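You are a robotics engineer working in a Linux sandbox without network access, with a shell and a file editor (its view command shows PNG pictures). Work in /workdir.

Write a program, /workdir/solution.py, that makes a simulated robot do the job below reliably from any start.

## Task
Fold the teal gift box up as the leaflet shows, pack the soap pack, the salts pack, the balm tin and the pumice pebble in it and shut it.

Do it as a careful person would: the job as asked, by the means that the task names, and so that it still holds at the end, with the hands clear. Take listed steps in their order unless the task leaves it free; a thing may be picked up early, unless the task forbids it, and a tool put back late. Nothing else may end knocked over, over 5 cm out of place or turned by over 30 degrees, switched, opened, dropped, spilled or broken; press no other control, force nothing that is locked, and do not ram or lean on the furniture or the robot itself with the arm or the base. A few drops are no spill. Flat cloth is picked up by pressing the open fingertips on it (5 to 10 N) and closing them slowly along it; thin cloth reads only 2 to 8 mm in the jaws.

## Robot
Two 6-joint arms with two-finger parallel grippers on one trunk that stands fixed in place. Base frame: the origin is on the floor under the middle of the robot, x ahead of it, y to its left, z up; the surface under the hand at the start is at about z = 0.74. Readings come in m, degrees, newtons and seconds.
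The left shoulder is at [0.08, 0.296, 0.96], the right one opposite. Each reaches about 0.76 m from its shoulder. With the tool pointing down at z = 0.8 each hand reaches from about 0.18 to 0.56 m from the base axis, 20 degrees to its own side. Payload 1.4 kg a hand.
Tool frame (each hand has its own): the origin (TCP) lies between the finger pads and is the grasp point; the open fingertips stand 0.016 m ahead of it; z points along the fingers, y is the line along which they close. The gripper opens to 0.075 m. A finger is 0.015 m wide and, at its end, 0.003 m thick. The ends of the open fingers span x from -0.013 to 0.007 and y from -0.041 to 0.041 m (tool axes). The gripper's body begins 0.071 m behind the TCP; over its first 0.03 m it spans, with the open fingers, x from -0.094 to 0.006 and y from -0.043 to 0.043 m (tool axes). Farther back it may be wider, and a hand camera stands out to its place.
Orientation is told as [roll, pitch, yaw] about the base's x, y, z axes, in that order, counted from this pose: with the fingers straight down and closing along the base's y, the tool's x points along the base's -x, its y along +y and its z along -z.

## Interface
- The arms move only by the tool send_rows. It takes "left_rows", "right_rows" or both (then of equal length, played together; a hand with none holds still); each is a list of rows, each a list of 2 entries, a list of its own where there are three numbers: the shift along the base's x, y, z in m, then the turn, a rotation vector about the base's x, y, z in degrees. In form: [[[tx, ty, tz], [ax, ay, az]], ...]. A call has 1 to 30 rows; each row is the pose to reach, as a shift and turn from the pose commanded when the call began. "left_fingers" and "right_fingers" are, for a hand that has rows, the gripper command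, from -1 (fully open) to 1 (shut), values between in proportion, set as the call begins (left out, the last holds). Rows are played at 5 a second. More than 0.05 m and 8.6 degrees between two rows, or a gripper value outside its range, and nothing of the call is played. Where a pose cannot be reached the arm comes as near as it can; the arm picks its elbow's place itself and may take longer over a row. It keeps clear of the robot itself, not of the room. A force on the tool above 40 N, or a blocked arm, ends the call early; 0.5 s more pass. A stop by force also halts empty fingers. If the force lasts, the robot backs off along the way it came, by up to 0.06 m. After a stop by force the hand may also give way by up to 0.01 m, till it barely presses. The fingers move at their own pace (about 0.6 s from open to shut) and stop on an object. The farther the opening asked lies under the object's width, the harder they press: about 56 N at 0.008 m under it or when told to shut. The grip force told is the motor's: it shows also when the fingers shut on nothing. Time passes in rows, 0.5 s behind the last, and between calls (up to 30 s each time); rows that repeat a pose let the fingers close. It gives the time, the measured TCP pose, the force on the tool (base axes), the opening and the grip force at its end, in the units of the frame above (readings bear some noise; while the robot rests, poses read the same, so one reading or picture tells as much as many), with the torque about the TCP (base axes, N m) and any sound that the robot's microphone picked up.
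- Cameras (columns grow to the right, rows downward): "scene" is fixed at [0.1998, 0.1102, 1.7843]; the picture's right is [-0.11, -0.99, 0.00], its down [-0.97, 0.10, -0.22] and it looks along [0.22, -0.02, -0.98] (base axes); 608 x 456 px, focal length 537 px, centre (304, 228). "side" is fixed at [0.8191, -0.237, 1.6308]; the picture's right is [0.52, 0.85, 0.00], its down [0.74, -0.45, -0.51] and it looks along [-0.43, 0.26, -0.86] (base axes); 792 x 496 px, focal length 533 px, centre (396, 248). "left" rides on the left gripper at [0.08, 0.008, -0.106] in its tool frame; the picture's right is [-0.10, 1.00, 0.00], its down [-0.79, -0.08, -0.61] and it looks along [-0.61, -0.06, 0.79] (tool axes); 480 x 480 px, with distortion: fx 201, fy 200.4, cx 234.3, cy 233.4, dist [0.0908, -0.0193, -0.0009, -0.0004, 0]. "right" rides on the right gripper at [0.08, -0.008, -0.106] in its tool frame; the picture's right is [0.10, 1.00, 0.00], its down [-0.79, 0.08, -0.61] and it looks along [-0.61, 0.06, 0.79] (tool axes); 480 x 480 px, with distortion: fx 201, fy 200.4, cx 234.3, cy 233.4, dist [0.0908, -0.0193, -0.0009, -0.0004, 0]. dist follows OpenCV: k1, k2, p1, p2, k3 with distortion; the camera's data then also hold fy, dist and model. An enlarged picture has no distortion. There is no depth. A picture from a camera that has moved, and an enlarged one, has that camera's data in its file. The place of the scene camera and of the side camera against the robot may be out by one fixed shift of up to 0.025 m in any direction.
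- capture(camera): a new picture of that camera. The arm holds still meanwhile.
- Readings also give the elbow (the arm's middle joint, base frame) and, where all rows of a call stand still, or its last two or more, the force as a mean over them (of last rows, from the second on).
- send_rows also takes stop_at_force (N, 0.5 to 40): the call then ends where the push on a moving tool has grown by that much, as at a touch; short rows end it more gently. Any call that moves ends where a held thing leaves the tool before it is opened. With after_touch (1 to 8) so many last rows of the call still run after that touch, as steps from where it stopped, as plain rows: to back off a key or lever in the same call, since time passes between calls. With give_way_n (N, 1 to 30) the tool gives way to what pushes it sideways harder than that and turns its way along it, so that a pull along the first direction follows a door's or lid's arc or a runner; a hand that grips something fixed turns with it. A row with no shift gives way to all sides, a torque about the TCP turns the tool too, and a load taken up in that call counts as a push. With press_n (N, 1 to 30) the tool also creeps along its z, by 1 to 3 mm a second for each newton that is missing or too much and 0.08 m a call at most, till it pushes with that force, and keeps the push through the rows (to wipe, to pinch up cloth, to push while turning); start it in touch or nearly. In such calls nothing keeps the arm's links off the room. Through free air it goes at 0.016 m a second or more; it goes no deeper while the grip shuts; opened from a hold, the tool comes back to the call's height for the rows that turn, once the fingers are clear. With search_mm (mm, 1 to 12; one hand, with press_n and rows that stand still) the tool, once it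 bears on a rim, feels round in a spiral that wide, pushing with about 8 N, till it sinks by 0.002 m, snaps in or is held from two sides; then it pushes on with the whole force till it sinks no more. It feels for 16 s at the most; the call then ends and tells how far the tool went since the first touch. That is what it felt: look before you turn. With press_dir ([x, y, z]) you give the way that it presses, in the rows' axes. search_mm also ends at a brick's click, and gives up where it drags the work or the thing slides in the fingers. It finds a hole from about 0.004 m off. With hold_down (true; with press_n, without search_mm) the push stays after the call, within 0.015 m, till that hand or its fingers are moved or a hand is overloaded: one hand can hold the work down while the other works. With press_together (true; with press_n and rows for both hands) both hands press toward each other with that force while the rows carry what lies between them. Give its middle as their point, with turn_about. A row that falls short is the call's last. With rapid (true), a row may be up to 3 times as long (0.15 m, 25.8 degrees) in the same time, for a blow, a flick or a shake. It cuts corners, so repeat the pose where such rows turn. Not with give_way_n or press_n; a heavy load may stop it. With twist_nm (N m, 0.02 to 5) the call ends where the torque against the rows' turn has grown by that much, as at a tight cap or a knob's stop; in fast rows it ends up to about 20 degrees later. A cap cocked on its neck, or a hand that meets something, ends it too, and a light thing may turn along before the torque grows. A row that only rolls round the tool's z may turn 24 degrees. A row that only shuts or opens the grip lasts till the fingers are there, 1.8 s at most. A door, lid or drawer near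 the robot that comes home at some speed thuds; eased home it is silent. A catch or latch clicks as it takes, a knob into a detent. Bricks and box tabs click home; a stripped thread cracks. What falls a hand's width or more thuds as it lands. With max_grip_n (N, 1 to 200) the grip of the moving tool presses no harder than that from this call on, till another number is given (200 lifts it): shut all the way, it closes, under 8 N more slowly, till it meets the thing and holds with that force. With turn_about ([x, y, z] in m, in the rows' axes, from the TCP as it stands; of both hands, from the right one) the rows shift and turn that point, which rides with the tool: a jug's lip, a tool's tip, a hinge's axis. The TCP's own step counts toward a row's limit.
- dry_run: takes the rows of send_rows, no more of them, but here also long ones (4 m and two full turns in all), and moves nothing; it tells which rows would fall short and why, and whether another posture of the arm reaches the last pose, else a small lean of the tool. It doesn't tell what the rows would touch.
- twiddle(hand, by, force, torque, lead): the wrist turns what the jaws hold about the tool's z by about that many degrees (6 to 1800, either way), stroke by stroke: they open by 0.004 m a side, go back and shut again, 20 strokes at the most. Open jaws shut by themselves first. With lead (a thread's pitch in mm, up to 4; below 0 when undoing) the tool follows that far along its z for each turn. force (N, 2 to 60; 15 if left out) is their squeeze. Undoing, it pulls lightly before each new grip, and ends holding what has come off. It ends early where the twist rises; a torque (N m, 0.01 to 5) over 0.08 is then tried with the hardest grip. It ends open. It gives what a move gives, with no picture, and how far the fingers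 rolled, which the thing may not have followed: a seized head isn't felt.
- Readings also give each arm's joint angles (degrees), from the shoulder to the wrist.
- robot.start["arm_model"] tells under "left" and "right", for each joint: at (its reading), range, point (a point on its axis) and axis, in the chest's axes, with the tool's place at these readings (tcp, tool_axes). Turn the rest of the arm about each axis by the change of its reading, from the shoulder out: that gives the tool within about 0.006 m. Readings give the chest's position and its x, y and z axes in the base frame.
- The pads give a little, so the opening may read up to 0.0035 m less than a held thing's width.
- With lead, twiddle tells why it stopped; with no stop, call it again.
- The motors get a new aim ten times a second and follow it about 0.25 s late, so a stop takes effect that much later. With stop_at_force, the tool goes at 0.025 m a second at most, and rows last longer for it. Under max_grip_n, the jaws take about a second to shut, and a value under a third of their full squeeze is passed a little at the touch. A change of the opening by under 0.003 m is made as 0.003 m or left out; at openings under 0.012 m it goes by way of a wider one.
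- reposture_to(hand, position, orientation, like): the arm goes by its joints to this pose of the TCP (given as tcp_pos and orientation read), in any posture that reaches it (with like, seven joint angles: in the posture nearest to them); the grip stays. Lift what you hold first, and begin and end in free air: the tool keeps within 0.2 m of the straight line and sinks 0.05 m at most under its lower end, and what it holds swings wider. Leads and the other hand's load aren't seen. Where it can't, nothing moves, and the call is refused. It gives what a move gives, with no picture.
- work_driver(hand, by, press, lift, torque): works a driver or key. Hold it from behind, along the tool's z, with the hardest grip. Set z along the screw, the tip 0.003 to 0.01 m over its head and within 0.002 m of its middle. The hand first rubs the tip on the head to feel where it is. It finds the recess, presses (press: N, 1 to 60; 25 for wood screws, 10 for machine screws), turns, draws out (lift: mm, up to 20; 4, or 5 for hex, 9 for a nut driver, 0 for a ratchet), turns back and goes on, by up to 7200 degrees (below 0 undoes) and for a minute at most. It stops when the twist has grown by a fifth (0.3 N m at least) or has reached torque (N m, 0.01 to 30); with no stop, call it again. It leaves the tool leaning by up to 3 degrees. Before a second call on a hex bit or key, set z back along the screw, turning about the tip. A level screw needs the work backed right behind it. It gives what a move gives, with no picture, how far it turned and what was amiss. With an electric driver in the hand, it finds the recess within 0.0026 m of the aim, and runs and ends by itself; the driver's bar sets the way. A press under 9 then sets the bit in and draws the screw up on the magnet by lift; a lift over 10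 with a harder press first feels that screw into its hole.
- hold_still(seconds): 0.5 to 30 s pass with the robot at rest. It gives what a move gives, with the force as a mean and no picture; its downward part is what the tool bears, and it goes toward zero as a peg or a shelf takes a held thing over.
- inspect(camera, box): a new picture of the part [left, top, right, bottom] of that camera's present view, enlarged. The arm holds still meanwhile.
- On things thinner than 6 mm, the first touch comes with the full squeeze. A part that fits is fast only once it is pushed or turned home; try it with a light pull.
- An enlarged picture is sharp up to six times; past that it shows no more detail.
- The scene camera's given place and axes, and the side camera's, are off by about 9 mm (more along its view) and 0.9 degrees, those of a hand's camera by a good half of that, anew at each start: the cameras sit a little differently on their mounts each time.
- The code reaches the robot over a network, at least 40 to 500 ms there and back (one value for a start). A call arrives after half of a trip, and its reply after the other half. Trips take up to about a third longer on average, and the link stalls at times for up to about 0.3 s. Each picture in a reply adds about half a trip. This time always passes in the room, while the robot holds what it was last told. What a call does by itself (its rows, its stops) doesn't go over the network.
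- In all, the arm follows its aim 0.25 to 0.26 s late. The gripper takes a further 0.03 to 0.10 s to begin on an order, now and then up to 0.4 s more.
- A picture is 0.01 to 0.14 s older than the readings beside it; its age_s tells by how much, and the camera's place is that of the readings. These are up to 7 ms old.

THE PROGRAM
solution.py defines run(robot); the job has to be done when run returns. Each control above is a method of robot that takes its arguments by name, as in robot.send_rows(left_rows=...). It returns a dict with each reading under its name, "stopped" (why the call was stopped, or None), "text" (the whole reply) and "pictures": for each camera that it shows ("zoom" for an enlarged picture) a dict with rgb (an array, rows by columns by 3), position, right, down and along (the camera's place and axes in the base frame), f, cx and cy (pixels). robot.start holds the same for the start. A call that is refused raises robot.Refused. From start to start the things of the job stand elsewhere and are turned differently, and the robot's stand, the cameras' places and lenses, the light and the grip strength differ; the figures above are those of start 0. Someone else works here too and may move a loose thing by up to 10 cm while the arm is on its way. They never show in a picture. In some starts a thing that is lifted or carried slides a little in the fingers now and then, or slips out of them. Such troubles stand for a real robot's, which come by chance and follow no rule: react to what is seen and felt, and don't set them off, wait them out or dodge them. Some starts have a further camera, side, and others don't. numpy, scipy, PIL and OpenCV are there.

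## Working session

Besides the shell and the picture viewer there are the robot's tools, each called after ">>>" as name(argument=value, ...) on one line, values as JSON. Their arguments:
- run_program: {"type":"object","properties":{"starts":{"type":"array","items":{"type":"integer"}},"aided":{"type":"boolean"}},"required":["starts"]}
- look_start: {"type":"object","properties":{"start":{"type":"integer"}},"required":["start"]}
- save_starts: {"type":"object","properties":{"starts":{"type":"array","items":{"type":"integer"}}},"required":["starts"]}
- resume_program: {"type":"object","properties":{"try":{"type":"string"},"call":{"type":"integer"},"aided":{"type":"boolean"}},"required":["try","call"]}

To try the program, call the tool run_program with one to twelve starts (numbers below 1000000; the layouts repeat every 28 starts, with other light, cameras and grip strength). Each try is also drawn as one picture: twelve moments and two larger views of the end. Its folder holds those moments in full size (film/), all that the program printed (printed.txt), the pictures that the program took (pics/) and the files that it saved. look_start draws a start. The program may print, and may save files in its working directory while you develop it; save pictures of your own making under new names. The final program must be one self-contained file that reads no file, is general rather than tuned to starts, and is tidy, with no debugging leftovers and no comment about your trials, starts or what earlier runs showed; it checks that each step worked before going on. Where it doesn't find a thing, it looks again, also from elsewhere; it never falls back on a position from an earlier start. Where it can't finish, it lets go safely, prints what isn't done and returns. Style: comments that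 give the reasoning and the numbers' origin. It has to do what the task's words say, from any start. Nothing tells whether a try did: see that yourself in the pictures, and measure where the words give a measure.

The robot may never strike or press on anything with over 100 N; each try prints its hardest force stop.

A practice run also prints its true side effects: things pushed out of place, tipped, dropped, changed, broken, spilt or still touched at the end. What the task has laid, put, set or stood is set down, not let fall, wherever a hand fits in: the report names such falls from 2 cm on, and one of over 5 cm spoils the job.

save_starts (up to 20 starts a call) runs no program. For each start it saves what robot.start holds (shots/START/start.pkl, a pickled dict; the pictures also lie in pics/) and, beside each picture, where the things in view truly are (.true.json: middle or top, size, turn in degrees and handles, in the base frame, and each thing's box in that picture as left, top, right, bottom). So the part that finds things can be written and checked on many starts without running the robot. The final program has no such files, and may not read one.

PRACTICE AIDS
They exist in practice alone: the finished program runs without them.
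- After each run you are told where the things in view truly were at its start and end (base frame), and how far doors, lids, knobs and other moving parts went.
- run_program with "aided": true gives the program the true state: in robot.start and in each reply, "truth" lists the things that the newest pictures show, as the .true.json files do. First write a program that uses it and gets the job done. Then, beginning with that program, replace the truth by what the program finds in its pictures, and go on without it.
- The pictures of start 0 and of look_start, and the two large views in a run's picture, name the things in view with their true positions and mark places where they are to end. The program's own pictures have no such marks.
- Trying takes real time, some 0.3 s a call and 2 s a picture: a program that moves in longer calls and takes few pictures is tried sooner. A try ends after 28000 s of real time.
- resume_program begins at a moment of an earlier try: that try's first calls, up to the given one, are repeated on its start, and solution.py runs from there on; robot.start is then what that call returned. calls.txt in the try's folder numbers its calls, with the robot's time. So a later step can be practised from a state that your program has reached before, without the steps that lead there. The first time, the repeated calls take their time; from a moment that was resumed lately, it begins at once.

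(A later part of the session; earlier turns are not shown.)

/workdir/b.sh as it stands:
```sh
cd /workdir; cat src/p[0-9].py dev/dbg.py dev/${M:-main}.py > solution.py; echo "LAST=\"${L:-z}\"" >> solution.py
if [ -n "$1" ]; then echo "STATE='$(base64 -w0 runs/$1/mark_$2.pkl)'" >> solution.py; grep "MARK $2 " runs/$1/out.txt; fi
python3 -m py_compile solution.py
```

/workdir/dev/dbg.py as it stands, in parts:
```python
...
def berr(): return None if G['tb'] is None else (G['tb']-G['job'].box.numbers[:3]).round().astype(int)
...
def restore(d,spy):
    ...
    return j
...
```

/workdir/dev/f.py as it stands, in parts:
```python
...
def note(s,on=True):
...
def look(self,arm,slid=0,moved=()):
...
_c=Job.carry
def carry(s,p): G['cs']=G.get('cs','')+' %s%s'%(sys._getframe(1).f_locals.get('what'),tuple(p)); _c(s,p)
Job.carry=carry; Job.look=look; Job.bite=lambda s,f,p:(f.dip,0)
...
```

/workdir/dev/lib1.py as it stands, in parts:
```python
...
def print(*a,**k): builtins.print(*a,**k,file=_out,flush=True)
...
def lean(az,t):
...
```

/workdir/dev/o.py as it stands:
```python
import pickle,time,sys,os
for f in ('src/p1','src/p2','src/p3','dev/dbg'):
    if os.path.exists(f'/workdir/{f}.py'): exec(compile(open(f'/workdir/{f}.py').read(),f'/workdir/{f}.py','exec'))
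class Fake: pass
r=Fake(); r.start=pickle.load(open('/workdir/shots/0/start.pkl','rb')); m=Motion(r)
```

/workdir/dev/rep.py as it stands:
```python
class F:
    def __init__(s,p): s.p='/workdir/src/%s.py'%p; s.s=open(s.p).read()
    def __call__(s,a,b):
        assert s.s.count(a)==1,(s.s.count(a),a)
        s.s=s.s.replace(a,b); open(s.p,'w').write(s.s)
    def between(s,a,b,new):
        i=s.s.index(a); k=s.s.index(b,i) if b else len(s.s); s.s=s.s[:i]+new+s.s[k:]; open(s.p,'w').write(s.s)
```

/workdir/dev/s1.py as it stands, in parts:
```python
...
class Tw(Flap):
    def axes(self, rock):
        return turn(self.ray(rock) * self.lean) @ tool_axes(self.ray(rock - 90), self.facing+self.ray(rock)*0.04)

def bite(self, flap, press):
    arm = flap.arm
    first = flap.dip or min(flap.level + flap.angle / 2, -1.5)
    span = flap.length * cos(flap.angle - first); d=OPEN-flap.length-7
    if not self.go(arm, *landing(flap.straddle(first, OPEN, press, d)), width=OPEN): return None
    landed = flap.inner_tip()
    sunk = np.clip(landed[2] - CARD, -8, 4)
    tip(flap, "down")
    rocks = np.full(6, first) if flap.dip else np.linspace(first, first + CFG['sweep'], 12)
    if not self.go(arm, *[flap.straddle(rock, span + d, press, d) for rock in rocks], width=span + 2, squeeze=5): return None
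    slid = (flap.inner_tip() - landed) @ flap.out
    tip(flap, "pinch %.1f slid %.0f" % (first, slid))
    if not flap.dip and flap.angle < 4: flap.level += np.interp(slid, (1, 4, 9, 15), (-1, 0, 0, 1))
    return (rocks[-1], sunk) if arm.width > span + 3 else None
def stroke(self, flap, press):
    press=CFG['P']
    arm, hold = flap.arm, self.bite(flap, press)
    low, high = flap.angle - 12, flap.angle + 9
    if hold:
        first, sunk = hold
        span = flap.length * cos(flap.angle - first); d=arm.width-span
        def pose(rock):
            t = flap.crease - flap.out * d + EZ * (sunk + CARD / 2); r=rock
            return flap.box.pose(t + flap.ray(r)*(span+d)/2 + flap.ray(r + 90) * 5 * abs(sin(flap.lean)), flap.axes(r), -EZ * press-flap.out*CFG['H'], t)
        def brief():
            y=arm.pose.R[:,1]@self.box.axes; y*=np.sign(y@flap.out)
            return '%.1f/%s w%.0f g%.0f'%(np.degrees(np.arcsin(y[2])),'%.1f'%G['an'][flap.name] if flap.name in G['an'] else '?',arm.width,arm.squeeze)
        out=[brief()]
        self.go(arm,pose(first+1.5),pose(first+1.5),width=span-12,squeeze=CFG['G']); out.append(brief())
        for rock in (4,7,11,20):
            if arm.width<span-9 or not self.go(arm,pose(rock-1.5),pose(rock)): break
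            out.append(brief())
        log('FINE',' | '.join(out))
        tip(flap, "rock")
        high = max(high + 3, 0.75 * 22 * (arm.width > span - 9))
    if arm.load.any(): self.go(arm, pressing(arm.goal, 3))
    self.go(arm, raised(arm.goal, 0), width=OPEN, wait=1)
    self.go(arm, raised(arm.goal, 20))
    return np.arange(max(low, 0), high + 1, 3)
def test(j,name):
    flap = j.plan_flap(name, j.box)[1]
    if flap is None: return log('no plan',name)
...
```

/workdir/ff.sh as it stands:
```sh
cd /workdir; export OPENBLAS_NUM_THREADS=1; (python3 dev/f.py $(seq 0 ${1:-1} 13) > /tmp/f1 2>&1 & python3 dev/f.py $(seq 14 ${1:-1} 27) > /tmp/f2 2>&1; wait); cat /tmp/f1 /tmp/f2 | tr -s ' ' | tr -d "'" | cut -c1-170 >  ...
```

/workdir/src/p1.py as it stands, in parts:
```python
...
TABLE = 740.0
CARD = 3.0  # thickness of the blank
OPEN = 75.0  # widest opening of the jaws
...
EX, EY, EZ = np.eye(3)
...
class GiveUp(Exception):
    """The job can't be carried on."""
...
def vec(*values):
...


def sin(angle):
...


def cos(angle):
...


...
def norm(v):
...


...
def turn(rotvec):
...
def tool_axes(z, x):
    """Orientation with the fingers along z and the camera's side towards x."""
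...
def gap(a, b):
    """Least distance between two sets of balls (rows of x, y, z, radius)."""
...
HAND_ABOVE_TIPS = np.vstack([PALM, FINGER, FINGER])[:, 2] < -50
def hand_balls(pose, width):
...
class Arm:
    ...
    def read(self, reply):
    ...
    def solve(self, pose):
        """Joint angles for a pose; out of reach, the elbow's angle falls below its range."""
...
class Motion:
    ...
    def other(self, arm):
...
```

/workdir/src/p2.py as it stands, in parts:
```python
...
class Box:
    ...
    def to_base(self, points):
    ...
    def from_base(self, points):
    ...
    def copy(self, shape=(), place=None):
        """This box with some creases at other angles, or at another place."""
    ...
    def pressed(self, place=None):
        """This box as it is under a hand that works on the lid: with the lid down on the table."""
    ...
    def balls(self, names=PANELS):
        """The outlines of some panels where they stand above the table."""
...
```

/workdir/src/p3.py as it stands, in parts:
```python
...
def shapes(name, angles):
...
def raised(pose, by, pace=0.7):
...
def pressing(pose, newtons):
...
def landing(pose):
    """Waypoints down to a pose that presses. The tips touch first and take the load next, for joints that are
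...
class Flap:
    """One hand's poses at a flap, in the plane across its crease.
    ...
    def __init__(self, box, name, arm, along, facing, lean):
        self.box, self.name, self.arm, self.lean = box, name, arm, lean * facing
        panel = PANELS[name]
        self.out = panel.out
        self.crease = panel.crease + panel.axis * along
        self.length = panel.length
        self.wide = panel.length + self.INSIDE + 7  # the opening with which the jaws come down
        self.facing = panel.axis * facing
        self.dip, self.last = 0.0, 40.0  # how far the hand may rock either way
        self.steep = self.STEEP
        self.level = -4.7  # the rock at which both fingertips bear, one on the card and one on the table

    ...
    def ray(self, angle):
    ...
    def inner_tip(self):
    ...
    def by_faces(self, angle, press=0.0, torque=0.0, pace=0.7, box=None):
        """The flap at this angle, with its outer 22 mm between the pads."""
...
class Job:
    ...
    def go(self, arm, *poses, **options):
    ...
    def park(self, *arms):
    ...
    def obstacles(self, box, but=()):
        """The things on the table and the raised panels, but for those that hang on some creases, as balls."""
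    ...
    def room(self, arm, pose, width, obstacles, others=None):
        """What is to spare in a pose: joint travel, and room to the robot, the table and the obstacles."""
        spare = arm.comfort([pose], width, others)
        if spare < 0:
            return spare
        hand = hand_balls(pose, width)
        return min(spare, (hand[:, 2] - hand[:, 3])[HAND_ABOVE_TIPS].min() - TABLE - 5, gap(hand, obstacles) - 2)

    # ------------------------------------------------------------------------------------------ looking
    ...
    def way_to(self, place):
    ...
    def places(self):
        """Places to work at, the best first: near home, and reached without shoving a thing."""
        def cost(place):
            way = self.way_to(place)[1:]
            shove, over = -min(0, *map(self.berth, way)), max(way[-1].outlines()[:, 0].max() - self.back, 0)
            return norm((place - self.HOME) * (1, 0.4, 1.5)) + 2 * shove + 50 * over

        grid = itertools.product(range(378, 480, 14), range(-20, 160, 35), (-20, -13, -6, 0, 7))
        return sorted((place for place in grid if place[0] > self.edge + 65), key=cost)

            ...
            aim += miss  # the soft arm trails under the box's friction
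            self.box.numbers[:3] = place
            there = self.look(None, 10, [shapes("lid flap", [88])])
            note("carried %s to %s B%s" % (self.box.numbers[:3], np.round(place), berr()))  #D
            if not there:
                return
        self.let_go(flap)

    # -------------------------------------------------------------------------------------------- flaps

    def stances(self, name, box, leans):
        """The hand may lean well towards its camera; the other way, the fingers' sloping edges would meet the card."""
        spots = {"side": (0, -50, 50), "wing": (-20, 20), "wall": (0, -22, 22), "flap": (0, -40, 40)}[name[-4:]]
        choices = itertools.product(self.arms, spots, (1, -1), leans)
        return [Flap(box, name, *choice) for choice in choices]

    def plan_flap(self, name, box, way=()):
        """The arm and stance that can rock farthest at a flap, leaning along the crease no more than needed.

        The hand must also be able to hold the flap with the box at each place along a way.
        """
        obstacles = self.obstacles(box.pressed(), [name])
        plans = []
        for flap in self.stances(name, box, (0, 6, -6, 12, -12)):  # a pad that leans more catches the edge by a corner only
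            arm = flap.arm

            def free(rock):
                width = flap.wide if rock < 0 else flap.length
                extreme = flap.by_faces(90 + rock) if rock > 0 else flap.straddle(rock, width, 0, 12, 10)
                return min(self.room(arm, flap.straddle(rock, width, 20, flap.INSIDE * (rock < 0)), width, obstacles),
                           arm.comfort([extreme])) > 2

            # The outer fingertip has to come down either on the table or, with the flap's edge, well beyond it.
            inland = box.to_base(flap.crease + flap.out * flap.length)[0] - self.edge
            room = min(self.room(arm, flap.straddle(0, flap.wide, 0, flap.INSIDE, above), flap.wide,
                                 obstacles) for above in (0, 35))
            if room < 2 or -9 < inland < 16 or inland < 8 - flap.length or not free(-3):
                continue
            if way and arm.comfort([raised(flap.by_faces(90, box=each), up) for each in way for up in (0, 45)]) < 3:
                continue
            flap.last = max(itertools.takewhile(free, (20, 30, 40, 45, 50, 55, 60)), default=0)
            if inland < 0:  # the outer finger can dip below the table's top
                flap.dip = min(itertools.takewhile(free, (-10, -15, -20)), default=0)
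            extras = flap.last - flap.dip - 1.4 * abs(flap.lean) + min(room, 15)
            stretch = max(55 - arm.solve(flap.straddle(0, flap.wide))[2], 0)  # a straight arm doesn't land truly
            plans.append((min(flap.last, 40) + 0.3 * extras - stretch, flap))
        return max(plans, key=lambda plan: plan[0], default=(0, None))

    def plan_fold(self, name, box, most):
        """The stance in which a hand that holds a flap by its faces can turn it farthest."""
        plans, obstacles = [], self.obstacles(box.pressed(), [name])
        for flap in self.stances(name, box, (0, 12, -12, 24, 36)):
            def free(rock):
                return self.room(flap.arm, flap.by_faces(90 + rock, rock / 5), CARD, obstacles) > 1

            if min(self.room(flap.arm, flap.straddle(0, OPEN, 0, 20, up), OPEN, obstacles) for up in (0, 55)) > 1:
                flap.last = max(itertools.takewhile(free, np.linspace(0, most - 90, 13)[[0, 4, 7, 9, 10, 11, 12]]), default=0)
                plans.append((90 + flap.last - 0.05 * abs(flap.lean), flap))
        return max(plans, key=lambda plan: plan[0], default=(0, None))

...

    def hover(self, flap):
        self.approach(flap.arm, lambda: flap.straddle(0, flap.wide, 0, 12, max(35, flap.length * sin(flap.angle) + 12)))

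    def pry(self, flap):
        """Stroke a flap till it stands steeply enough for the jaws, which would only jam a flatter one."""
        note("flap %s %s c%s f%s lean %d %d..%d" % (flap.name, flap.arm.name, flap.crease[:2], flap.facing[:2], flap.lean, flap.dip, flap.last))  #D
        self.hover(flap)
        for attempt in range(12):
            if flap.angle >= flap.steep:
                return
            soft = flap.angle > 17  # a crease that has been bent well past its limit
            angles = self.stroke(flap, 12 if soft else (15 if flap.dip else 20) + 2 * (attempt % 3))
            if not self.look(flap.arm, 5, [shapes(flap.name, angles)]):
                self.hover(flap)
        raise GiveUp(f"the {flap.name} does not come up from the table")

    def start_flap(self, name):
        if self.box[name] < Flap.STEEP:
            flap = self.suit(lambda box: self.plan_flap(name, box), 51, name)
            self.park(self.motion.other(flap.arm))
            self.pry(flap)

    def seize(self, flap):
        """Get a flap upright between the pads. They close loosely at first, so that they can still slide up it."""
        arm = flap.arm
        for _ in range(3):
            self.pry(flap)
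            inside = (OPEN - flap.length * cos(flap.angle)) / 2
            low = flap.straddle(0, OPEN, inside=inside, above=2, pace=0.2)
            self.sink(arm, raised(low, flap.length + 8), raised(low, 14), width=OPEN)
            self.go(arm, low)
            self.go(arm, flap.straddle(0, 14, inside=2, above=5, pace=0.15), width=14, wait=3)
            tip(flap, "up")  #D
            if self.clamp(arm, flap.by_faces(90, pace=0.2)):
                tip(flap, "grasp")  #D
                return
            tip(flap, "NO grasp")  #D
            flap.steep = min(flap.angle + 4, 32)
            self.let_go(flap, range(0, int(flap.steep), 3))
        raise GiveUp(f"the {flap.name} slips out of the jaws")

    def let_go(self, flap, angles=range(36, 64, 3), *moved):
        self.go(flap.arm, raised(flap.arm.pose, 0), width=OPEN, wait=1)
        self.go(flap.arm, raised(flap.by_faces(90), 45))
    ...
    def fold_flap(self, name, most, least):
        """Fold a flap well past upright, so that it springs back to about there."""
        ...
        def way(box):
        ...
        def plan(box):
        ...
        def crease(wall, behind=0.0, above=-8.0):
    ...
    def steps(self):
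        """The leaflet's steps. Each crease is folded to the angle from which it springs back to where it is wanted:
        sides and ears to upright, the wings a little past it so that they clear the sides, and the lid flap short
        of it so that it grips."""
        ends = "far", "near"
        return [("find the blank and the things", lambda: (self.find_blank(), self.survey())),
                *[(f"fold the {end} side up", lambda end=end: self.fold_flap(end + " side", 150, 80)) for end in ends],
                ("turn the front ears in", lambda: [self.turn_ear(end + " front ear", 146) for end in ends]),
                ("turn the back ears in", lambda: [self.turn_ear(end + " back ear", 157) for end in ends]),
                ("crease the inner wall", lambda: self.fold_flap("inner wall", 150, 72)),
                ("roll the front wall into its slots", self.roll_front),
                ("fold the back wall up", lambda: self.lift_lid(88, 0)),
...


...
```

```bash
cd /workdir && python3 - <<'EOF'
exec(open('/workdir/dev/rep.py').read()); rep=F('p3')
rep('''        self.facing = panel.axis * facing
        self.dip, self.last = 0.0, 40.0  # how far the hand may rock either way
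''','''        self.facing, self.sense = panel.axis * facing, facing
        self.tilt, self.twist = 0.0, 0.0
        self.dip, self.last = 0.0, 40.0  # how far the hand may rock either way
''')
rep('''    def axes(self, rock):
        return turn(self.ray(rock) * self.lean) @ tool_axes(self.ray(rock - 90), self.facing)

    def straddle(self, rock, width, press=0.0, inside=0.0, above=0.0, pace=0.7):
        """The inner tip `inside` the crease, pressing."""
        tip = self.crease - self.out * inside + EZ * (above + CARD / 2)
        jaw, corner = self.ray(rock) * width, self.ray(rock + 90) * 5 * abs(sin(self.lean))
        return self.box.pose(tip + jaw / 2 + corner, self.axes(rock), -EZ * press, tip, pace=pace)
''','''    def vary(self, tilt):
        """Lean a little more or less, and turn the pad so that its lower corner meets the edge first."""
        self.tilt = tilt * self.sense
        self.twist = np.clip((self.lean * self.sense + tilt) / 6, -1, 1)

    def axes(self, rock):
        x = self.facing - self.ray(rock) * sin(self.twist)
        return turn(self.ray(rock) * (self.lean + self.tilt)) @ tool_axes(self.ray(rock - 90), x)

    def straddle(self, rock, width, press=0.0, inside=0.0, above=0.0, pace=0.7, pull=0.0):
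        """The inner tip `inside` the crease, pressing, and pulling towards the box."""
        tip = self.crease - self.out * inside + EZ * (above + CARD / 2)
        jaw, corner = self.ray(rock) * width, self.ray(rock + 90) * 5 * abs(sin(self.lean))
        return self.box.pose(tip + jaw / 2 + corner, self.axes(rock), -EZ * press - self.out * pull, tip, pace=pace)
''')
rep.between('''        grid = itertools.product(range(378''','''    # -------------------------------------------------------------------------------------------- flaps''','''        grid = itertools.product(range(378, 495, 14), range(-20, 160, 35), (-20, -13, -6, 0, 7, 14))
        return sorted((place for place in grid if place[0] > self.edge + 65), key=cost)

    def suit(self, plan, good, what):
        """Get a plan whose merit is good, carrying the box to where there is one. `plan` gives (merit, plan)."""
        def merit(place, to_beat):
            worth = good
            for error in ((0, 0, 0), (4, 5, -1.3), (-4, -5, 1.3), (4, 0, 1.3), (-4, 0, -1.3)):  # it won't end just there
                if worth > to_beat:
                    worth = min(worth, plan(self.box.copy(place=vec(*place) + error))[0])
            return worth

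        tried = []
        for short in (0, 4, 7, 10, 10):
            worth, best = plan(self.box)
            if worth >= good - short:
                return best
            merits = {}
            for place in self.places():
                if place not in tried and good not in merits.values():
                    merits[place] = merit(place, max(merits.values(), default=-np.inf))
            tried.append(max(merits, key=merits.get))
            self.carry(vec(*tried[-1]))
        raise GiveUp(f"no arm can work at the {what}")

    def carry(self, place):
        """Slide the box by a flap of its lid: unlike the others, these hinder nothing if they are creased early."""
        flaps = (self.plan_flap(name, self.box, self.way_to(place))[1] for name in ("lid flap", "far wing", "near wing"))
        flap = next(filter(None, flaps), None)
        if flap is None:
            raise GiveUp("the box is out of reach")
        self.park(self.motion.other(flap.arm))
        self.seize(flap)
        aim, rest = self.box.numbers[:3].copy(), max(flap.angle, 50)
        for _ in range(3):
            miss = place - self.box.numbers[:3]
            if (np.abs(miss) < (3, 10, 1.3)).all():
                break
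            self.go(flap.arm, *[flap.by_faces(90, pace=0.35, box=self.box.pressed(aim + miss * part))
                                for part in (0.25, 0.5, 0.75, 1)], wait=1)
            aim += miss  # the soft arm trails under the box's friction
            self.box.numbers[:3] = place
            there = self.look(None, 10, [shapes(flap.name, [88])])
            note("carried %s to %s B%s" % (self.box.numbers[:3], np.round(place), berr()))  #D
            if not there:
                return
        self.let_go(flap, rest + np.arange(-15, 16, 3))

''')
rep('''        return [Flap(box, name, *choice) for choice in choices]

    def plan_flap(self, name, box, way=()):
        """The arm and stance that can rock farthest at a flap, leaning along the crease no more than needed.

        The hand must also be able to hold the flap with the box at each place along a way.
        """
''','''        return [Flap(box, name, *choice) for choice in choices]

    def inland(self, flap, outside=0.0):
        """How far a flap's crease, or a point outside it, lies from the table's near edge."""
        return flap.box.to_base(flap.crease + flap.out * outside)[0] - self.edge

    def plan_flap(self, name, box, way=(), failed=None):
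        """The arm and stance that can rock farthest at a flap, leaning along the crease no more than needed.

        The hand must also be able to hold the flap with the box at each place along a way. After a stance has
        failed, one that faces the other way is preferred.
        """
''')
rep('''            # The outer fingertip has to come down either on the table or, with the flap's edge, well beyond it.
            inland = box.to_base(flap.crease + flap.out * flap.length)[0] - self.edge
            room = min(self.room(arm, flap.straddle(0, flap.wide, 0, flap.INSIDE, above), flap.wide,
                                 obstacles) for above in (0, 35))
            if room < 2 or -9 < inland < 16 or inland < 8 - flap.length or not free(-3):
                continue
''','''            # To pry, the outer fingertip has to come down either on the table or, with the edge, well beyond it.
            inland, flat = self.inland(flap, flap.length), flap.angle < 33
            if flat and -9 < inland < 16 or self.inland(flap) < (8 if flat or not way else -60):
                continue
            room = min(self.room(arm, flap.straddle(0, flap.wide, 0, flap.INSIDE, above), flap.wide,
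                                 obstacles) for above in (0, 35))
            if room < 2 or not free(-3):
                continue
''')
rep('''            plans.append((min(flap.last, 40) + 0.3 * extras - stretch, flap))
        return max(plans, key=lambda plan: plan[0], default=(0, None))
''','''            plans.append((min(flap.last, 40) + 0.3 * extras - stretch, flap))
        return max(plans, key=lambda plan: plan[0] - 7 * bool(failed and plan[1].sense == failed.sense), default=(0, None))
''')
rep('''            if min(self.room(flap.arm, flap.straddle(0, OPEN, 0, 20, up), OPEN, obstacles) for up in (0, 55)) > 1:
''','''            if self.inland(flap) > 0 and all(self.room(flap.arm, flap.straddle(0, OPEN, 0, 20, up), OPEN, obstacles) > 1
                                             for up in (0, 55)):
''')
rep.between('''        arm = flap.arm
        first = flap.dip or min''','''    def hover(self''','''        arm = flap.arm
        first = flap.dip or min(flap.level + flap.angle / 2, -1.5)
        span = flap.length * cos(flap.angle - first)
        width = OPEN if flap.angle < 4 else flap.wide  # a longer lever for a crease that is still stiff
        inside = flap.INSIDE + width - flap.wide
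        if not self.go(arm, *landing(flap.straddle(first, width, press, inside)), width=width):
            return None
        landed = flap.inner_tip()
        sunk = np.clip(landed[2] - CARD, -8, 4)
        rocks = np.full(6, first) if flap.dip or flap.angle > 17 else np.linspace(first, first + 4, 12)
        if not self.go(arm, *[flap.straddle(rock, span + inside, press, inside) for rock in rocks], width=span + 2, squeeze=5):
            return None
        slid = (flap.inner_tip() - landed) @ flap.out
        tip(flap, "pinch %.1f slid %.0f" % (first, slid))  #D
        if not flap.dip and flap.angle < 4:  # a tip that stays put while the jaws close bears all the weight
            flap.level += np.interp(slid, (1, 4, 12, 18), (-1, 0, 0, 1))
        return (rocks[-1], sunk) if arm.width > span + 3 else None

    def stroke(self, flap, press):
        """Bend a flap up from the table: the hand rocks about its inner tip and takes the edge along by friction.

        The squeeze is the most that the inner tip's friction holds: if that tip slides, the edge is shaken off.
        Gives the angles at which the flap may now rest, by what the jaws felt.
        """
        arm, hold = flap.arm, self.bite(flap, press)
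        low, high = flap.angle - 12, flap.angle + 9
        if hold:
            first, sunk = hold
            span = flap.length * cos(flap.angle - first)
            # Past 15 degrees the crease has given and the inner tip slides into it. Only an edge that lies well up
            # the pad stays on through that, so a flap that is still flat gets a short stroke first.
            short = flap.angle - flap.dip < 4 and flap.name != "inner wall"  # which has two creases to bend
            swing = 21 if short else min(min(flap.last, 52) - first, 80 - flap.angle)
            lever, pull = min(arm.width - span, 28 if short else 18), 2.5 * (flap.angle < 4)
            self.go(arm, *[flap.straddle(first + rock, span + inside, press, inside, sunk, pull=pull * stuck)
                           for rock in [0, 0, 0, *np.linspace(0, swing, 1 + int(swing / (1.7 if short else 4)))]
                           for stuck in [np.interp(rock, (20, 32), (1, 0))]
                           for inside in [3 + (lever - 3) * stuck]], width=span - 12, squeeze=0.6 * press)
            tip(flap, "rock")  #D
            high = max(high + 3, 0.75 * swing * (arm.width > span - 9))
        if arm.load.any():  # unload before opening, or the hand would drop onto the table
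            self.go(arm, pressing(arm.goal, 3))
        self.go(arm, raised(arm.goal, 0), width=flap.wide, wait=1)
        self.go(arm, raised(arm.goal, 20))
        return np.arange(max(low, 0), high + 1, 3)

''')
rep.between('''    def pry(self''','''            inside = (OPEN - flap.length''','''    def pry(self, flap):
        """Stroke a flap till it stands steeply enough for the jaws, which would only jam a flatter one.

        Under load the hand truly leans by a few degrees that no reading tells, and a pad that leans loses the
        thin edge. So each stroke that gains nothing is followed by one at another lean.
        """
        note("flap %s %s c%s f%s lean %d %d..%d" % (flap.name, flap.arm.name, flap.crease[:2], flap.facing[:2], flap.lean, flap.dip, flap.last))  #D
        self.hover(flap)
        tilts, place = [0, 3.5, -3, 0, 6, 1.5], self.box.to_base(flap.crease)
        while tilts and flap.angle < flap.steep and norm(self.box.to_base(flap.crease) - place) < 45:
            before = flap.angle
            flap.vary(tilts[0])
            # A crease that has been bent well past its limit is soft, and one at the table's edge is held better.
            angles = self.stroke(flap, 16 if before > 17 or flap.dip else 22)
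            if not self.look(flap.arm, 5, [shapes(flap.name, angles)]):
                self.hover(flap)
            if flap.angle < max(before, flap.highest) + 2:
                del tilts[0]
            flap.highest = max(flap.highest, flap.angle)
        flap.vary(0)
        return flap.angle >= flap.steep

    def start_flap(self, name):
        flap = None
        for _ in range(5):
            if self.box[name] >= Flap.STEEP:
                return
            flap = self.suit(lambda box: self.plan_flap(name, box, failed=flap), 44 if flap else 51, name)
            self.park(self.motion.other(flap.arm))
            self.pry(flap)
        if self.box[name] < Flap.STEEP:
            raise GiveUp(f"the {name} does not come up from the table")

    def seize(self, flap):
        """Get a flap upright between the pads. They close loosely at first, so that they can still slide up it."""
        arm = flap.arm
        for _ in range(5):
            if not self.pry(flap):
                continue
''')
rep('''        tilts, place = [0, 3.5, -3, 0, 6, 1.5], self.box.to_base(flap.crease)
        while tilts and flap.angle < flap.steep and norm(self.box.to_base(flap.crease) - place) < 45:
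            before = flap.angle
''','''        tilts, place, highest = [0, 3.5, -3, 0, 6, 1.5], self.box.to_base(flap.crease), flap.angle
        while tilts and flap.angle < flap.steep and norm(self.box.to_base(flap.crease) - place) < 45:
''')
rep("16 if before > 17 or","16 if flap.angle > 17 or")
rep('''            if flap.angle < max(before, flap.highest) + 2:
                del tilts[0]
            flap.highest = max(flap.highest, flap.angle)
''','''            if flap.angle < highest + 2:
                del tilts[0]
            highest = max(highest, flap.angle)
''')
EOF
for s in 1 3 9 24; do echo == $s; grep -E ' D l| stop r| press |rolled|click' runs/080_start$s/out.txt | cut -c1-130; done
```

```text
== 1
297 D l p[-53  79  16] e[ 2 -4  1] w8.5 g51 F[ 2 -4  6] B[  0 -14   0] wt57/0 iw122/63 ns88/85
302 stop r p[21 60  6] e[-5 -6 -6] w26.6 g0 F[-6 -8 11] B[  0 -14   0] wt59/0 iw120/63
308 press 15 l p[-57  74  52] e[-2  1  1] w0.0 g37 F[ 1  2 20] B[  0 -14   0] wt62/0 iw111/63
309 press 22 l p[-59  74  50] e[-4  0 -1] w0.0 g37 F[-1  2 26] B[  0 -14   0] wt70/0 iw103/63
310 press 27 l p[-62  74  46] e[-7  0 -5] w0.0 g37 F[ 1  3 29] B[  0 -14   0] 
311 press 32 l p[-62  74  45] e[-7  1 -6] w0.0 g36 F[-1  2 34] B[  0 -14   0] 
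312 press 37 l p[-63  74  44] e[-8  1 -7] w0.0 g37 F[ 0  2 38] B[  0 -14   0] wt71/0
320 rolled B[ 2 -9 -1] fw52/54 wt40/36 iw72/77 lf50/51 fs?/89 ffe86/85 fbe?/92 ns84/85 nfe86/87 nbe?/91
349 D l p[-60  81  11] e[-5 -2 -4] w8.6 g51 F[ 1 -3 -8] B[  0 -14   0] wt62/37 iw118/74 ns88/85 nfe90/85
354 stop r p[27 62 11] e[ 0 -4  0] w26.5 g0 F[-4 -9 12] B[  1 -13   1] 
  >> 360 heard: click, click
360 press 15 l p[-56  78  51] e[-1  0  0] w0.0 g35 F[ 0  2 18] B[  1 -12   0] wt80/37 iw100/74 fs89/89 ns89/85
361 press 22 l p[-58  78  49] e[-3  0 -2] w0.0 g34 F[ 0  2 23] B[  1 -12   0] 
362 press 27 l p[-59  77  47] e[-4 -1 -4] w0.0 g35 F[-2  1 28] B[  1 -12   0] wt82/37 iw98/74
363 press 32 l p[-61  77  44] e[-6 -1 -7] w0.0 g35 F[ 0  1 31] B[  1 -12   0] wt88/37 iw93/74
364 press 37 l p[-62  77  43] e[-7 -1 -8] w0.0 g35 F[ 0  1 34] B[  1 -12   0] wt90/37 iw91/74
373 rolled B[ 4 -8 -2] fw89/86 wt88/89 iw91/89 lf50/51 fs?/90 fbe?/92
== 3
335 D l p[-52  81  22] e[ 3 -2  7] w8.4 g44 F[-1 -3 14] B[-10  -4   1] wt57/0 iw123/68 ns88/83
340 stop r p[32 69 12] e[ 5 -1  1] w26.4 g0 F[-3 -7 11] B[-11   1   1] wt58/0 iw121/68
346 press 15 l p[-56  84  54] e[-1  2  3] w0.0 g43 F[-1  3 19] B[-11   2   1] wt60/0 iw119/68
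  >> 347 heard: click, click
347 press 22 l p[-57  83  51] e[-2  1  0] w0.0 g42 F[-2  3 26] B[-11   2   1] wt80/0 iw101/68 fs89/89 ns89/83
348 press 27 l p[-61  84  47] e[-6  2 -4] w0.0 g42 F[ 1  2 27] B[-11   2   1] 
349 press 32 l p[-61  85  47] e[-6  2 -4] w0.0 g42 F[ 2  2 32] B[-11   2   1] wt81/0 iw100/68
350 press 37 l p[-61  85  46] e[-6  3 -5] w0.0 g43 F[ 0  2 37] B[-11   2   1] wt88/0 iw92/68
358 rolled B[-9  1  0] fw89/87 wt88/88 iw91/88 lf49/50 fs?/89 ffe?/89 fbe?/90 ns89/89 nbe?/88
== 9
260 D l p[-54  82  15] e[ 1 -1  0] w8.5 g45 F[ 4 -7  0] B[-2 -6  2] wt57/0 iw122/70 ns88/85
265 stop r p[19 68 12] e[-7 -1  1] w26.5 g0 F[ 3 -1 10] B[-1 -4  2] wt59/0 iw121/70
271 press 15 l p[-58  82  54] e[-3  3  3] w0.0 g43 F[-1  2 21] B[-2 -3  1] iw120/70
272 press 22 l p[-61  83  49] e[-6  3 -2] w0.0 g42 F[-1  2 26] B[-2 -3  1] wt75/0 iw105/70 fs89/88 ns89/85
  >> 273 heard: click, click
273 press 27 l p[-62  83  47] e[-7  3 -4] w0.0 g42 F[ 1  2 28] B[-2 -3  1] wt80/0 iw101/70
274 press 32 l p[-63  83  47] e[-8  4 -4] w0.0 g42 F[-1  2 33] B[-2 -3  1] 
275 press 37 l p[-63  84  46] e[-8  4 -5] w0.0 g42 F[-1  1 37] B[-2 -3  1] wt82/0 iw98/70
283 rolled B[-1  1  0] fw90/88 wt82/89 iw98/89 lf50/51 fs?/89 fbe?/91 ns?/85 nbe?/91
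== 24
280 D l p[-55  83  14] e[ 0  0 -1] w8.4 g54 F[ 1 -5  0] B[ 2 -3  2] fw91/34 wt56/0 iw123/70 ns88/84
285 stop r p[26 70 11] e[0 0 0] w26.2 g0 F[ 8  3 13] B[ 3 -2  2] wt58/0 iw121/70 fs88/89
291 press 15 l p[-57  81  50] e[-2  1 -1] w0.0 g39 F[-3  4 20] B[ 3 -2  2] iw120/70
292 press 22 l p[-60  81  48] e[-5  1 -3] w0.0 g40 F[-1  2 23] B[ 3 -2  2] wt67/0 iw113/70
  >> 293 heard: click, click
293 press 27 l p[-62  81  44] e[-7  1 -7] w0.0 g39 F[ 1  1 26] B[ 3 -2  2] wt80/0 iw100/70 ns89/84
294 press 32 l p[-63  81  43] e[-8  1 -8] w0.0 g40 F[ 1  1 30] B[ 3 -2  2] 
295 press 37 l p[-63  82  42] e[-8  2 -9] w0.0 g40 F[ 1  1 32] B[ 3 -2  2] 
304 rolled B[3 1 0] fw90/87 wt79/90 iw100/89 lf49/51 fs?/91 fbe?/93 ns89/88 nbe?/88
```

```bash
cd /workdir; ls runs/080_start1 | grep -v jpg; grep -r -h -i -E 'leant|forearm' runs/08*/*.txt runs/07*/*.txt runs/05*/*.txt | head; sed -n '/MARK b/,/MARK c/p' runs/080_start1/out.txt | cut -c1-120; (./ff.sh 3) 
```

```text
calls.txt
film
film.png
mark_a.pkl
mark_b.pkl
mark_c.pkl
mark_d.pkl
mark_e.pkl
mark_f.pkl
mark_g.pkl
mark_h.pkl
mark_i.pkl
mark_j.pkl
mark_k.pkl
mark_l.pkl
mark_m.pkl
out.txt
pics
printed.txt
solution.py
track.txt
  >> 85 the left forearm leant on something, up to 18 N
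  >> 87 the left forearm leant on something, up to 19 N
  >> 423 the right forearm leant on something, up to 5 N
  >> 91 the left forearm leant on something, up to 12 N
  >> 93 the left forearm leant on something, up to 11 N
MARK b 58 T119 [382. 114.  18.]
58 flap near side left c[-101.5    0. ] f[0. 1.] lean 0 0..50 
62 down w74 g0 t-4 I(-19 2) ffe-23/-24 fbe?/-23
63 pinch -4.7 slid 5 w63 g4 t1 I(-14 -2) ffe?/-24 fbe-23/-23 ns5/0
64 rock w43 g0 t22 I(-9 -1) ns8/0
70 down w75 g0 t-2 I(-20 -0) ffe-23/-24 fbe?/-23 ns8/9
71 pinch -1.5 slid 1 w68 g5 t4 I(-19 -2) ns16/9
72 rock w50 g0 t47 I(-14 -2) ns72/9
77 flap near side left c[-101.5   50. ] f[0. 1.] lean 12 0..60 ffe?/-24 fbe-23/-23 ns34/35
  >> 83 row 4 (left): lost
83 up w13 g6 t-0 I(-1 15) ffe-23/-24 ns68/35
84 grasp w2 g51 t-1 I(-6 27) ns85/35
  >> 85 the left forearm leant on something, up to 18 N
86 over w2 g51 t52 I(-48 5) ns141/35 nfe-10/1 nbe-10/-1
  >> 87 the left forearm leant on something, up to 19 N
91 free B[ 4 -8 -1] ns84/85 nbe-1/5
MARK c 91 T192 [386. 117.  18.]
0 ok 202 [406. 120. -6.] T671 inner wall(np.float64(406.0), np.float64(85.0), np.float64(-6.0)) lid(np.float64(406.0), np.float64(120.0), np.float64(-6.0))
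3 ok 220.0 [406. 50. -6.] T693 far side(np.float64(406.0), np.float64(50.0), np.float64(0.0)) front wall(np.float64(406.0), np.float64(50.0), np.float64(-6.0))
6 ok 270 [406. 85. 7.] T701 far side(np.float64(406.0), np.float64(85.0), np.float64(0.0)) near wing(np.float64(406.0), np.float64(85.0), np.float64(7.0))
9 ok 294.0 [434. 50. -6.] T719 far side(np.float64(406.0), np.float64(50.0), np.float64(0.0)) front wall(np.float64(406.0), np.float64(50.0), np.float64(-6.0)) near wing(
12 ok 305.0 [420. 50. 0.] T725 far side(np.float64(392.0), np.float64(50.0), np.float64(-6.0)) near side(np.float64(420.0), np.float64(15.0), np.float64(-13.0)) near wing
14 ok 267 [406. 50. -6.] T756 far side(np.float64(392.0), np.float64(-20.0), np.float64(0.0)) near side(np.float64(406.0), np.float64(-20.0), np.float64(-6.0)) inner wall
17 ok 270.0 [406. 85. -6.] T717 far side(np.float64(406.0), np.float64(85.0), np.float64(-6.0)) near side(np.float64(406.0), np.float64(50.0), np.float64(-6.0)) lid(np.fl
20 ok 299.0 [462. 50. -13.] T760 far side(np.float64(406.0), np.float64(50.0), np.float64(0.0)) near side(np.float64(406.0), np.float64(50.0), np.float64(-13.0)) inner wa
23 ok 255.0 [420. 50. 0.] T722 far side(np.float64(406.0), np.float64(50.0), np.float64(0.0)) near side(np.float64(406.0), np.float64(50.0), np.float64(-13.0)) near wing(
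26 ok 266.0 [406. 50. -6.] T694 far side(np.float64(406.0), np.float64(50.0), np.float64(0.0)) front wall(np.float64(406.0), np.float64(50.0), np.float64(-6.0))
      4  !! [<lambda>:1101, flatten:609] 
      2  !! [<lambda>:1102, fold_flap:581, seize:551, pry:522, hover:513, approach:294, travel:231] 
      2  !! [<lambda>:1101, flatten:613] 
      2  !! [<lambda>:1101, flatten:612] 
      1  !! [pack_all:1082, pack:1015] 
      1  !! [pack_all:1082, pack:1003, pick:991] 
      1  !! [pack_all:1082, pack:1003, pick:989] 
      1  !! [pack_all:1082, pack:1003, pick:988, sink:176] 
      1  !! [pack_all:1082, pack:1003, pick:971, travel:231] 
```

```bash
cd /workdir && sed -i "s/tuple(p)); _c/p.astype(int)); _c/" dev/f.py; grep -l leant runs/0[5-8]*/out.txt; grep -B4 -A1 'right forearm' runs/080*/out.txt | cut -c1-130; cat > /tmp/t.py <<'EOF'
exec(open('/workdir/dev/o.py').read())
d=pickle.load(open('/workdir/runs/080_start1/mark_b.pkl','rb')); j=restore(d,Fake())
for f in j.stances('near side',j.box,(0,12,24)):
    if f.arm is j.left and f.crease[1]==50 and f.facing[1]==1:
        for a in (130,141,150):
            P=f.by_faces(a); b=j.left.balls(j.left.solve(P),3)
            print(f.lean,a,[np.r_[j.box.from_base(x[:3]),x[3]].round() for x in b[[11,12,14,15]]])
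EOF
python3 /tmp/t.py; sed -n '/def balls/,/^$/p' src/p2.py
```

```text
runs/054_start0/out.txt
runs/062_start0/out.txt
runs/070_start0/out.txt
runs/080_start1/out.txt
0 130 [array([ 60., -21., 225.,  37.]), array([ 78., -39., 209.,  32.]), array([ 57., -18., 140.,  32.]), array([ 75., -36., 125.,  38.])]
0 141 [array([ 98., -27., 187.,  37.]), array([114., -42., 167.,  32.]), array([ 82., -13., 105.,  32.]), array([ 99., -28.,  85.,  38.])]
0 150 [array([124., -32., 150.,  37.]), array([138., -43., 126.,  32.]), array([97., -9., 74., 32.]), array([111., -21.,  50.,  38.])]
12 130 [array([ 60.,  25., 232.,  37.]), array([ 81.,   8., 219.,  32.]), array([ 64.,  22., 148.,  32.]), array([ 85.,   5., 135.,  38.])]
12 141 [array([101.,  17., 194.,  37.]), array([120.,   3., 175.,  32.]), array([ 90.,  26., 111.,  32.]), array([108.,  12.,  93.,  38.])]
12 150 [array([129.,  12., 156.,  37.]), array([145.,   1., 133.,  32.]), array([105.,  30.,  78.,  32.]), array([121.,  19.,  55.,  38.])]
24 130 [array([ 54.,  70., 232.,  37.]), array([ 78.,  54., 222.,  32.]), array([ 65.,  63., 149.,  32.]), array([ 88.,  47., 139.,  38.])]
24 141 [array([ 97.,  62., 195.,  37.]), array([118.,  49., 179.,  32.]), array([ 90.,  66., 112.,  32.]), array([111.,  53.,  95.,  38.])]
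24 150 [array([127.,  57., 158.,  37.]), array([145.,  46., 136.,  32.]), array([105.,  70.,  78.,  32.]), array([123.,  59.,  56.,  38.])]
    def balls(self, names=PANELS):
        """The outlines of some panels where they stand above the table."""
        points = self.outlines(names)
        points = np.vstack([points[points[:, 2] > TABLE + 8], [0, 0, 0]])  # never empty
        return np.column_stack([points, np.full(len(points), CARD)])
```

```bash
cd /workdir && grep -h 'flap near side' runs/080*/out.txt | cut -c1-80;  grep -h -E 'over w.* ns1' runs/080*/out.txt | cut -c1-80; grep -B4 'right forearm' runs/070_start0/out.txt | cut -c1-110; cat > /tmp/t.py <<'EOF'
exec(open('/workdir/dev/o.py').read())
d=pickle.load(open('/workdir/runs/080_start1/mark_b.pkl','rb')); j=restore(d,Fake())
for pl in ((382,114,18),(406,50,0),(406,50,-6),(406,50,-13)):
  box=j.box.copy(place=vec(*pl)); ob=j.obstacles(box.pressed(),['near side']); print(pl)
  for f in j.stances('near side',box,(0,12,-12,24,36)):
    P=f.by_faces(150,12); r=j.room(f.arm,P,3,ob)
    if r>1 and j.room(f.arm,f.by_faces(90),3,ob)>1: print('  ',f.arm.name,f.crease[1],f.sense,f.lean,'%.0f'%r,[int(gap(f.arm.balls(f.arm.solve(f.by_faces(a)),3)[11:16],ob)) for a in (140,145,150)],end=';')
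  print()
EOF
python3 /tmp/t.py
```

```text
58 flap near side left c[-101.5    0. ] f[0. 1.] lean 0 0..50 
77 flap near side left c[-101.5   50. ] f[0. 1.] lean 12 0..60 ffe?/-24 fbe-23/-
108 flap near side left c[-101.5   50. ] f[-0. -1.] lean 6 -10..40 fs?/88 fbe?/-
120 flap near side right c[-101.5  -50. ] f[-0. -1.] lean -24 0..60 lf49/51 fs?/
135 flap near side right c[-101.5  -50. ] f[-0. -1.] lean -12 0..45 
154 flap near side right c[-101.5    0. ] f[-0. -1.] lean -36 0..60 ns28/30
95 flap near side left c[-101.5   50. ] f[0. 1.] lean 0 0..40 
115 flap near side left c[-101.5    0. ] f[0. 1.] lean 36 0..55 ns29/30
86 over w2 g51 t52 I(-48 5) ns141/35 nfe-10/1 nbe-10/-1
131 over w3 g54 t56 I(-44 19) ns148/25 nfe-28/2 nbe-29/-0
163 over w2 g57 t56 I(-36 14) ffe-13/4 ns147/29 nfe-27/0 nbe-28/0
124 over w2 g53 t52 I(-30 15) fbe-20/-20 ns143/30 nfe-14/1 nbe-15/-0
414 rock w51 g8 t23 I(-14 -1) nW37/1
420 down w66 g1 t-1 I(-19 -2) nW14/15
421 pinch -1.5 slid -1 w58 g5 t4 I(-19 -2) nW23/15
422 rock w36 g9 t55 I(-6 -1) nW81/15
  >> 423 the right forearm leant on something, up to 5 N
(382, 114, 18)
   left 0.0 1 24 10 [15, -3, -16];   left 0.0 1 36 6 [16, -3, -18];   left -50.0 1 24 10 [21, 2, -12];   left -50.0 1 36 6 [27, 7, -10];   left 50.0 1 12 4 [6, -11, -20];   left 50.0 1 24 10 [9, -8, -18];   left 50.0 1 36 6 [7, -12, -29];
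(406, 50, 0)

(406, 50, -6)
   right 0.0 -1 -36 6 [28, 8, -9];   right -50.0 -1 -36 6 [19, 0, -16];
(406, 50, -13)
   right 0.0 -1 -36 6 [42, 23, 4];   right -50.0 -1 -36 6 [33, 13, -4];   right 50.0 -1 -36 6 [50, 31, 13];
```

```bash
cd /workdir && python3 - <<'EOF'
exec(open('/workdir/dev/rep.py').read()); rep=F('p3')
rep('''        hand = hand_balls(pose, width)
        return min(spare, (hand[:, 2] - hand[:, 3])[HAND_ABOVE_TIPS].min() - TABLE - 5, gap(hand, obstacles) - 2)
''','''        hand, wrist = hand_balls(pose, width), arm.balls(arm.solve(pose), width)[11:16]
        return min(spare, (hand[:, 2] - hand[:, 3])[HAND_ABOVE_TIPS].min() - TABLE - 5, gap(hand, obstacles) - 2,
                   (wrist[:, 2] - wrist[:, 3]).min() - TABLE - 10, gap(wrist, obstacles))
''')
rep('''lambda end=end: self.fold_flap(end + " side", 150, 80)) for end in ends],''','''lambda end=end: self.fold_flap(end + " side", 148, 80))
                  for end in ends[::-1]],  # the wrist swings low over the far side as it folds the near one''')
EOF
time ./ff.sh
```

```text
0 ok 202 [406. 120. -6.] T671 inner wall[406 85 -6] lid[406 120 -6]
1 ok 213 [406. 120. -6.] T693 front wall[392 85 -13] lid[406 85 -6] lid[406 120 -6]
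2 ok 165.0 [406. 50. -6.] T674 front wall[406 50 -6]
3 ok 220.0 [406. 50. -6.] T692 far side[406 50 0] front wall[406 50 -6]
4 ok 256.0 [406. 50. -6.] T711 near side[392 50 -13] far side[406 50 0] front wall[406 50 -6]
5 ok 257 [406. 50. -6.] T710 near side[392 50 -13] far side[406 50 0] front wall[406 50 -6]
6 ok 270 [406. 85. 7.] T708 far side[406 85 0] near wing[406 85 7]
7 ok 255 [406. 50. -6.] T686 lid[406 50 -6]
8 ok 285.0 [448. 50. 0.] T732 near side[406 50 -6] far side[406 50 0] front wall[406 50 -6] near wing[448 50 0]
9 ok 294.0 [434. 50. -6.] T746 near side[406 50 -13] far side[406 50 0] front wall[406 50 -6] near wing[434 50 -6]
10 ok 264.0 [406. 50. -6.] T706 far side[406 50 0] inner wall[406 15 -6] front wall[406 50 -6]
11 ok 254.0 [406. 50. -6.] T710 near side[392 50 -13] far side[406 50 0] front wall[406 50 -6]
12 ok 305.0 [420. 50. 0.] T715 near side[420 15 -13] far side[392 50 -6] near wing[420 50 0]
13 ok 205 [406. 120. -6.] T697 inner wall[406 85 0] lid[406 120 -6]
14 ok 267 [406. 50. -6.] T732 near side[406 -20 -6] far side[392 -20 0] front wall[406 15 -13] near wing[406 50 -6]
15 ok 319 [406. 50. 7.] T728 near side[434 85 -6] far side[406 50 0] front wall[406 50 -6] near wing[406 50 7]
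16 ok 242.0 [406. 85. -13.] T711 far side[406 85 -6] near wing[406 50 0] lid[406 85 -13]
17 ok 270.0 [406. 85. -6.] T668 far side[406 85 -6]
18 ok 267.0 [406. 50. -6.] T707 near side[406 50 -6] far side[406 50 0] front wall[406 50 -6]
19 ok 240.0 [406. 50. 0.] T758 near side[406 50 -13] far side[406 50 0] front wall[406 50 -6] near wing[406 50 0]
20 ok 299.0 [462. 50. -13.] T711 far side[406 50 0] front wall[406 50 -6] near wing[462 50 -13]
21 ok 287.0 [406. 50. -6.] T757 near side[406 50 -6] far side[406 50 0] front wall[406 50 -6] near wing[392 -20 14] lid[406 50 -6]
22 ok 258 [406. 50. -6.] T681 front wall[406 50 -6]
23 ok 255.0 [406. 50. -6.] T723 near side[406 50 -13] far side[406 50 0] front wall[406 50 -6]
24 ok 309.0 [392. 50. 7.] T733 near side[420 85 -6] far side[406 50 0] front wall[406 50 -6] near wing[392 50 7]
25 ok 309 [392. 50. 7.] T730 far side[392 15 0] front wall[406 50 -6] near wing[392 50 7]
26 ok 266.0 [406. 50. -6.] T707 near side[406 50 -6] far side[406 50 0] front wall[406 50 -6]
27 ok 151.0 [406. 50. -6.] T680 lid[406 50 -6]
     12  !! [<lambda>:1103, flatten:610] 
      5  !! [<lambda>:1104, fold_flap:582, seize:552, pry:523, hover:514, approach:295, travel:231] 
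      5  !! [<lambda>:1103, flatten:614] 
      5  !! [<lambda>:1103, flatten:613] 
      3  !! [pack_all:1083, pack:1016] 
      3  !! [pack_all:1083, pack:1004, pick:992] 
      3  !! [pack_all:1083, pack:1004, pick:990] 
      3  !! [pack_all:1083, pack:1004, pick:989, sink:176] 
      3  !! [pack_all:1083, pack:1004, pick:972, travel:231] 
      1  !! [roll_front:794, lift_front:736] 
      1  !! [<lambda>:1096, fold_flap:582, seize:556, sink:176] 
      1  !! [<lambda>:1096, fold_flap:582, seize:552, pry:523, hover:514, approach:295, travel:231] 
real	3m58.133s
user	7m13.922s
sys	0m0.228s
```

```bash
cd /workdir && cp src/p3.py bak/p3_089.py && ./b.sh
```

```text
(no output)
```

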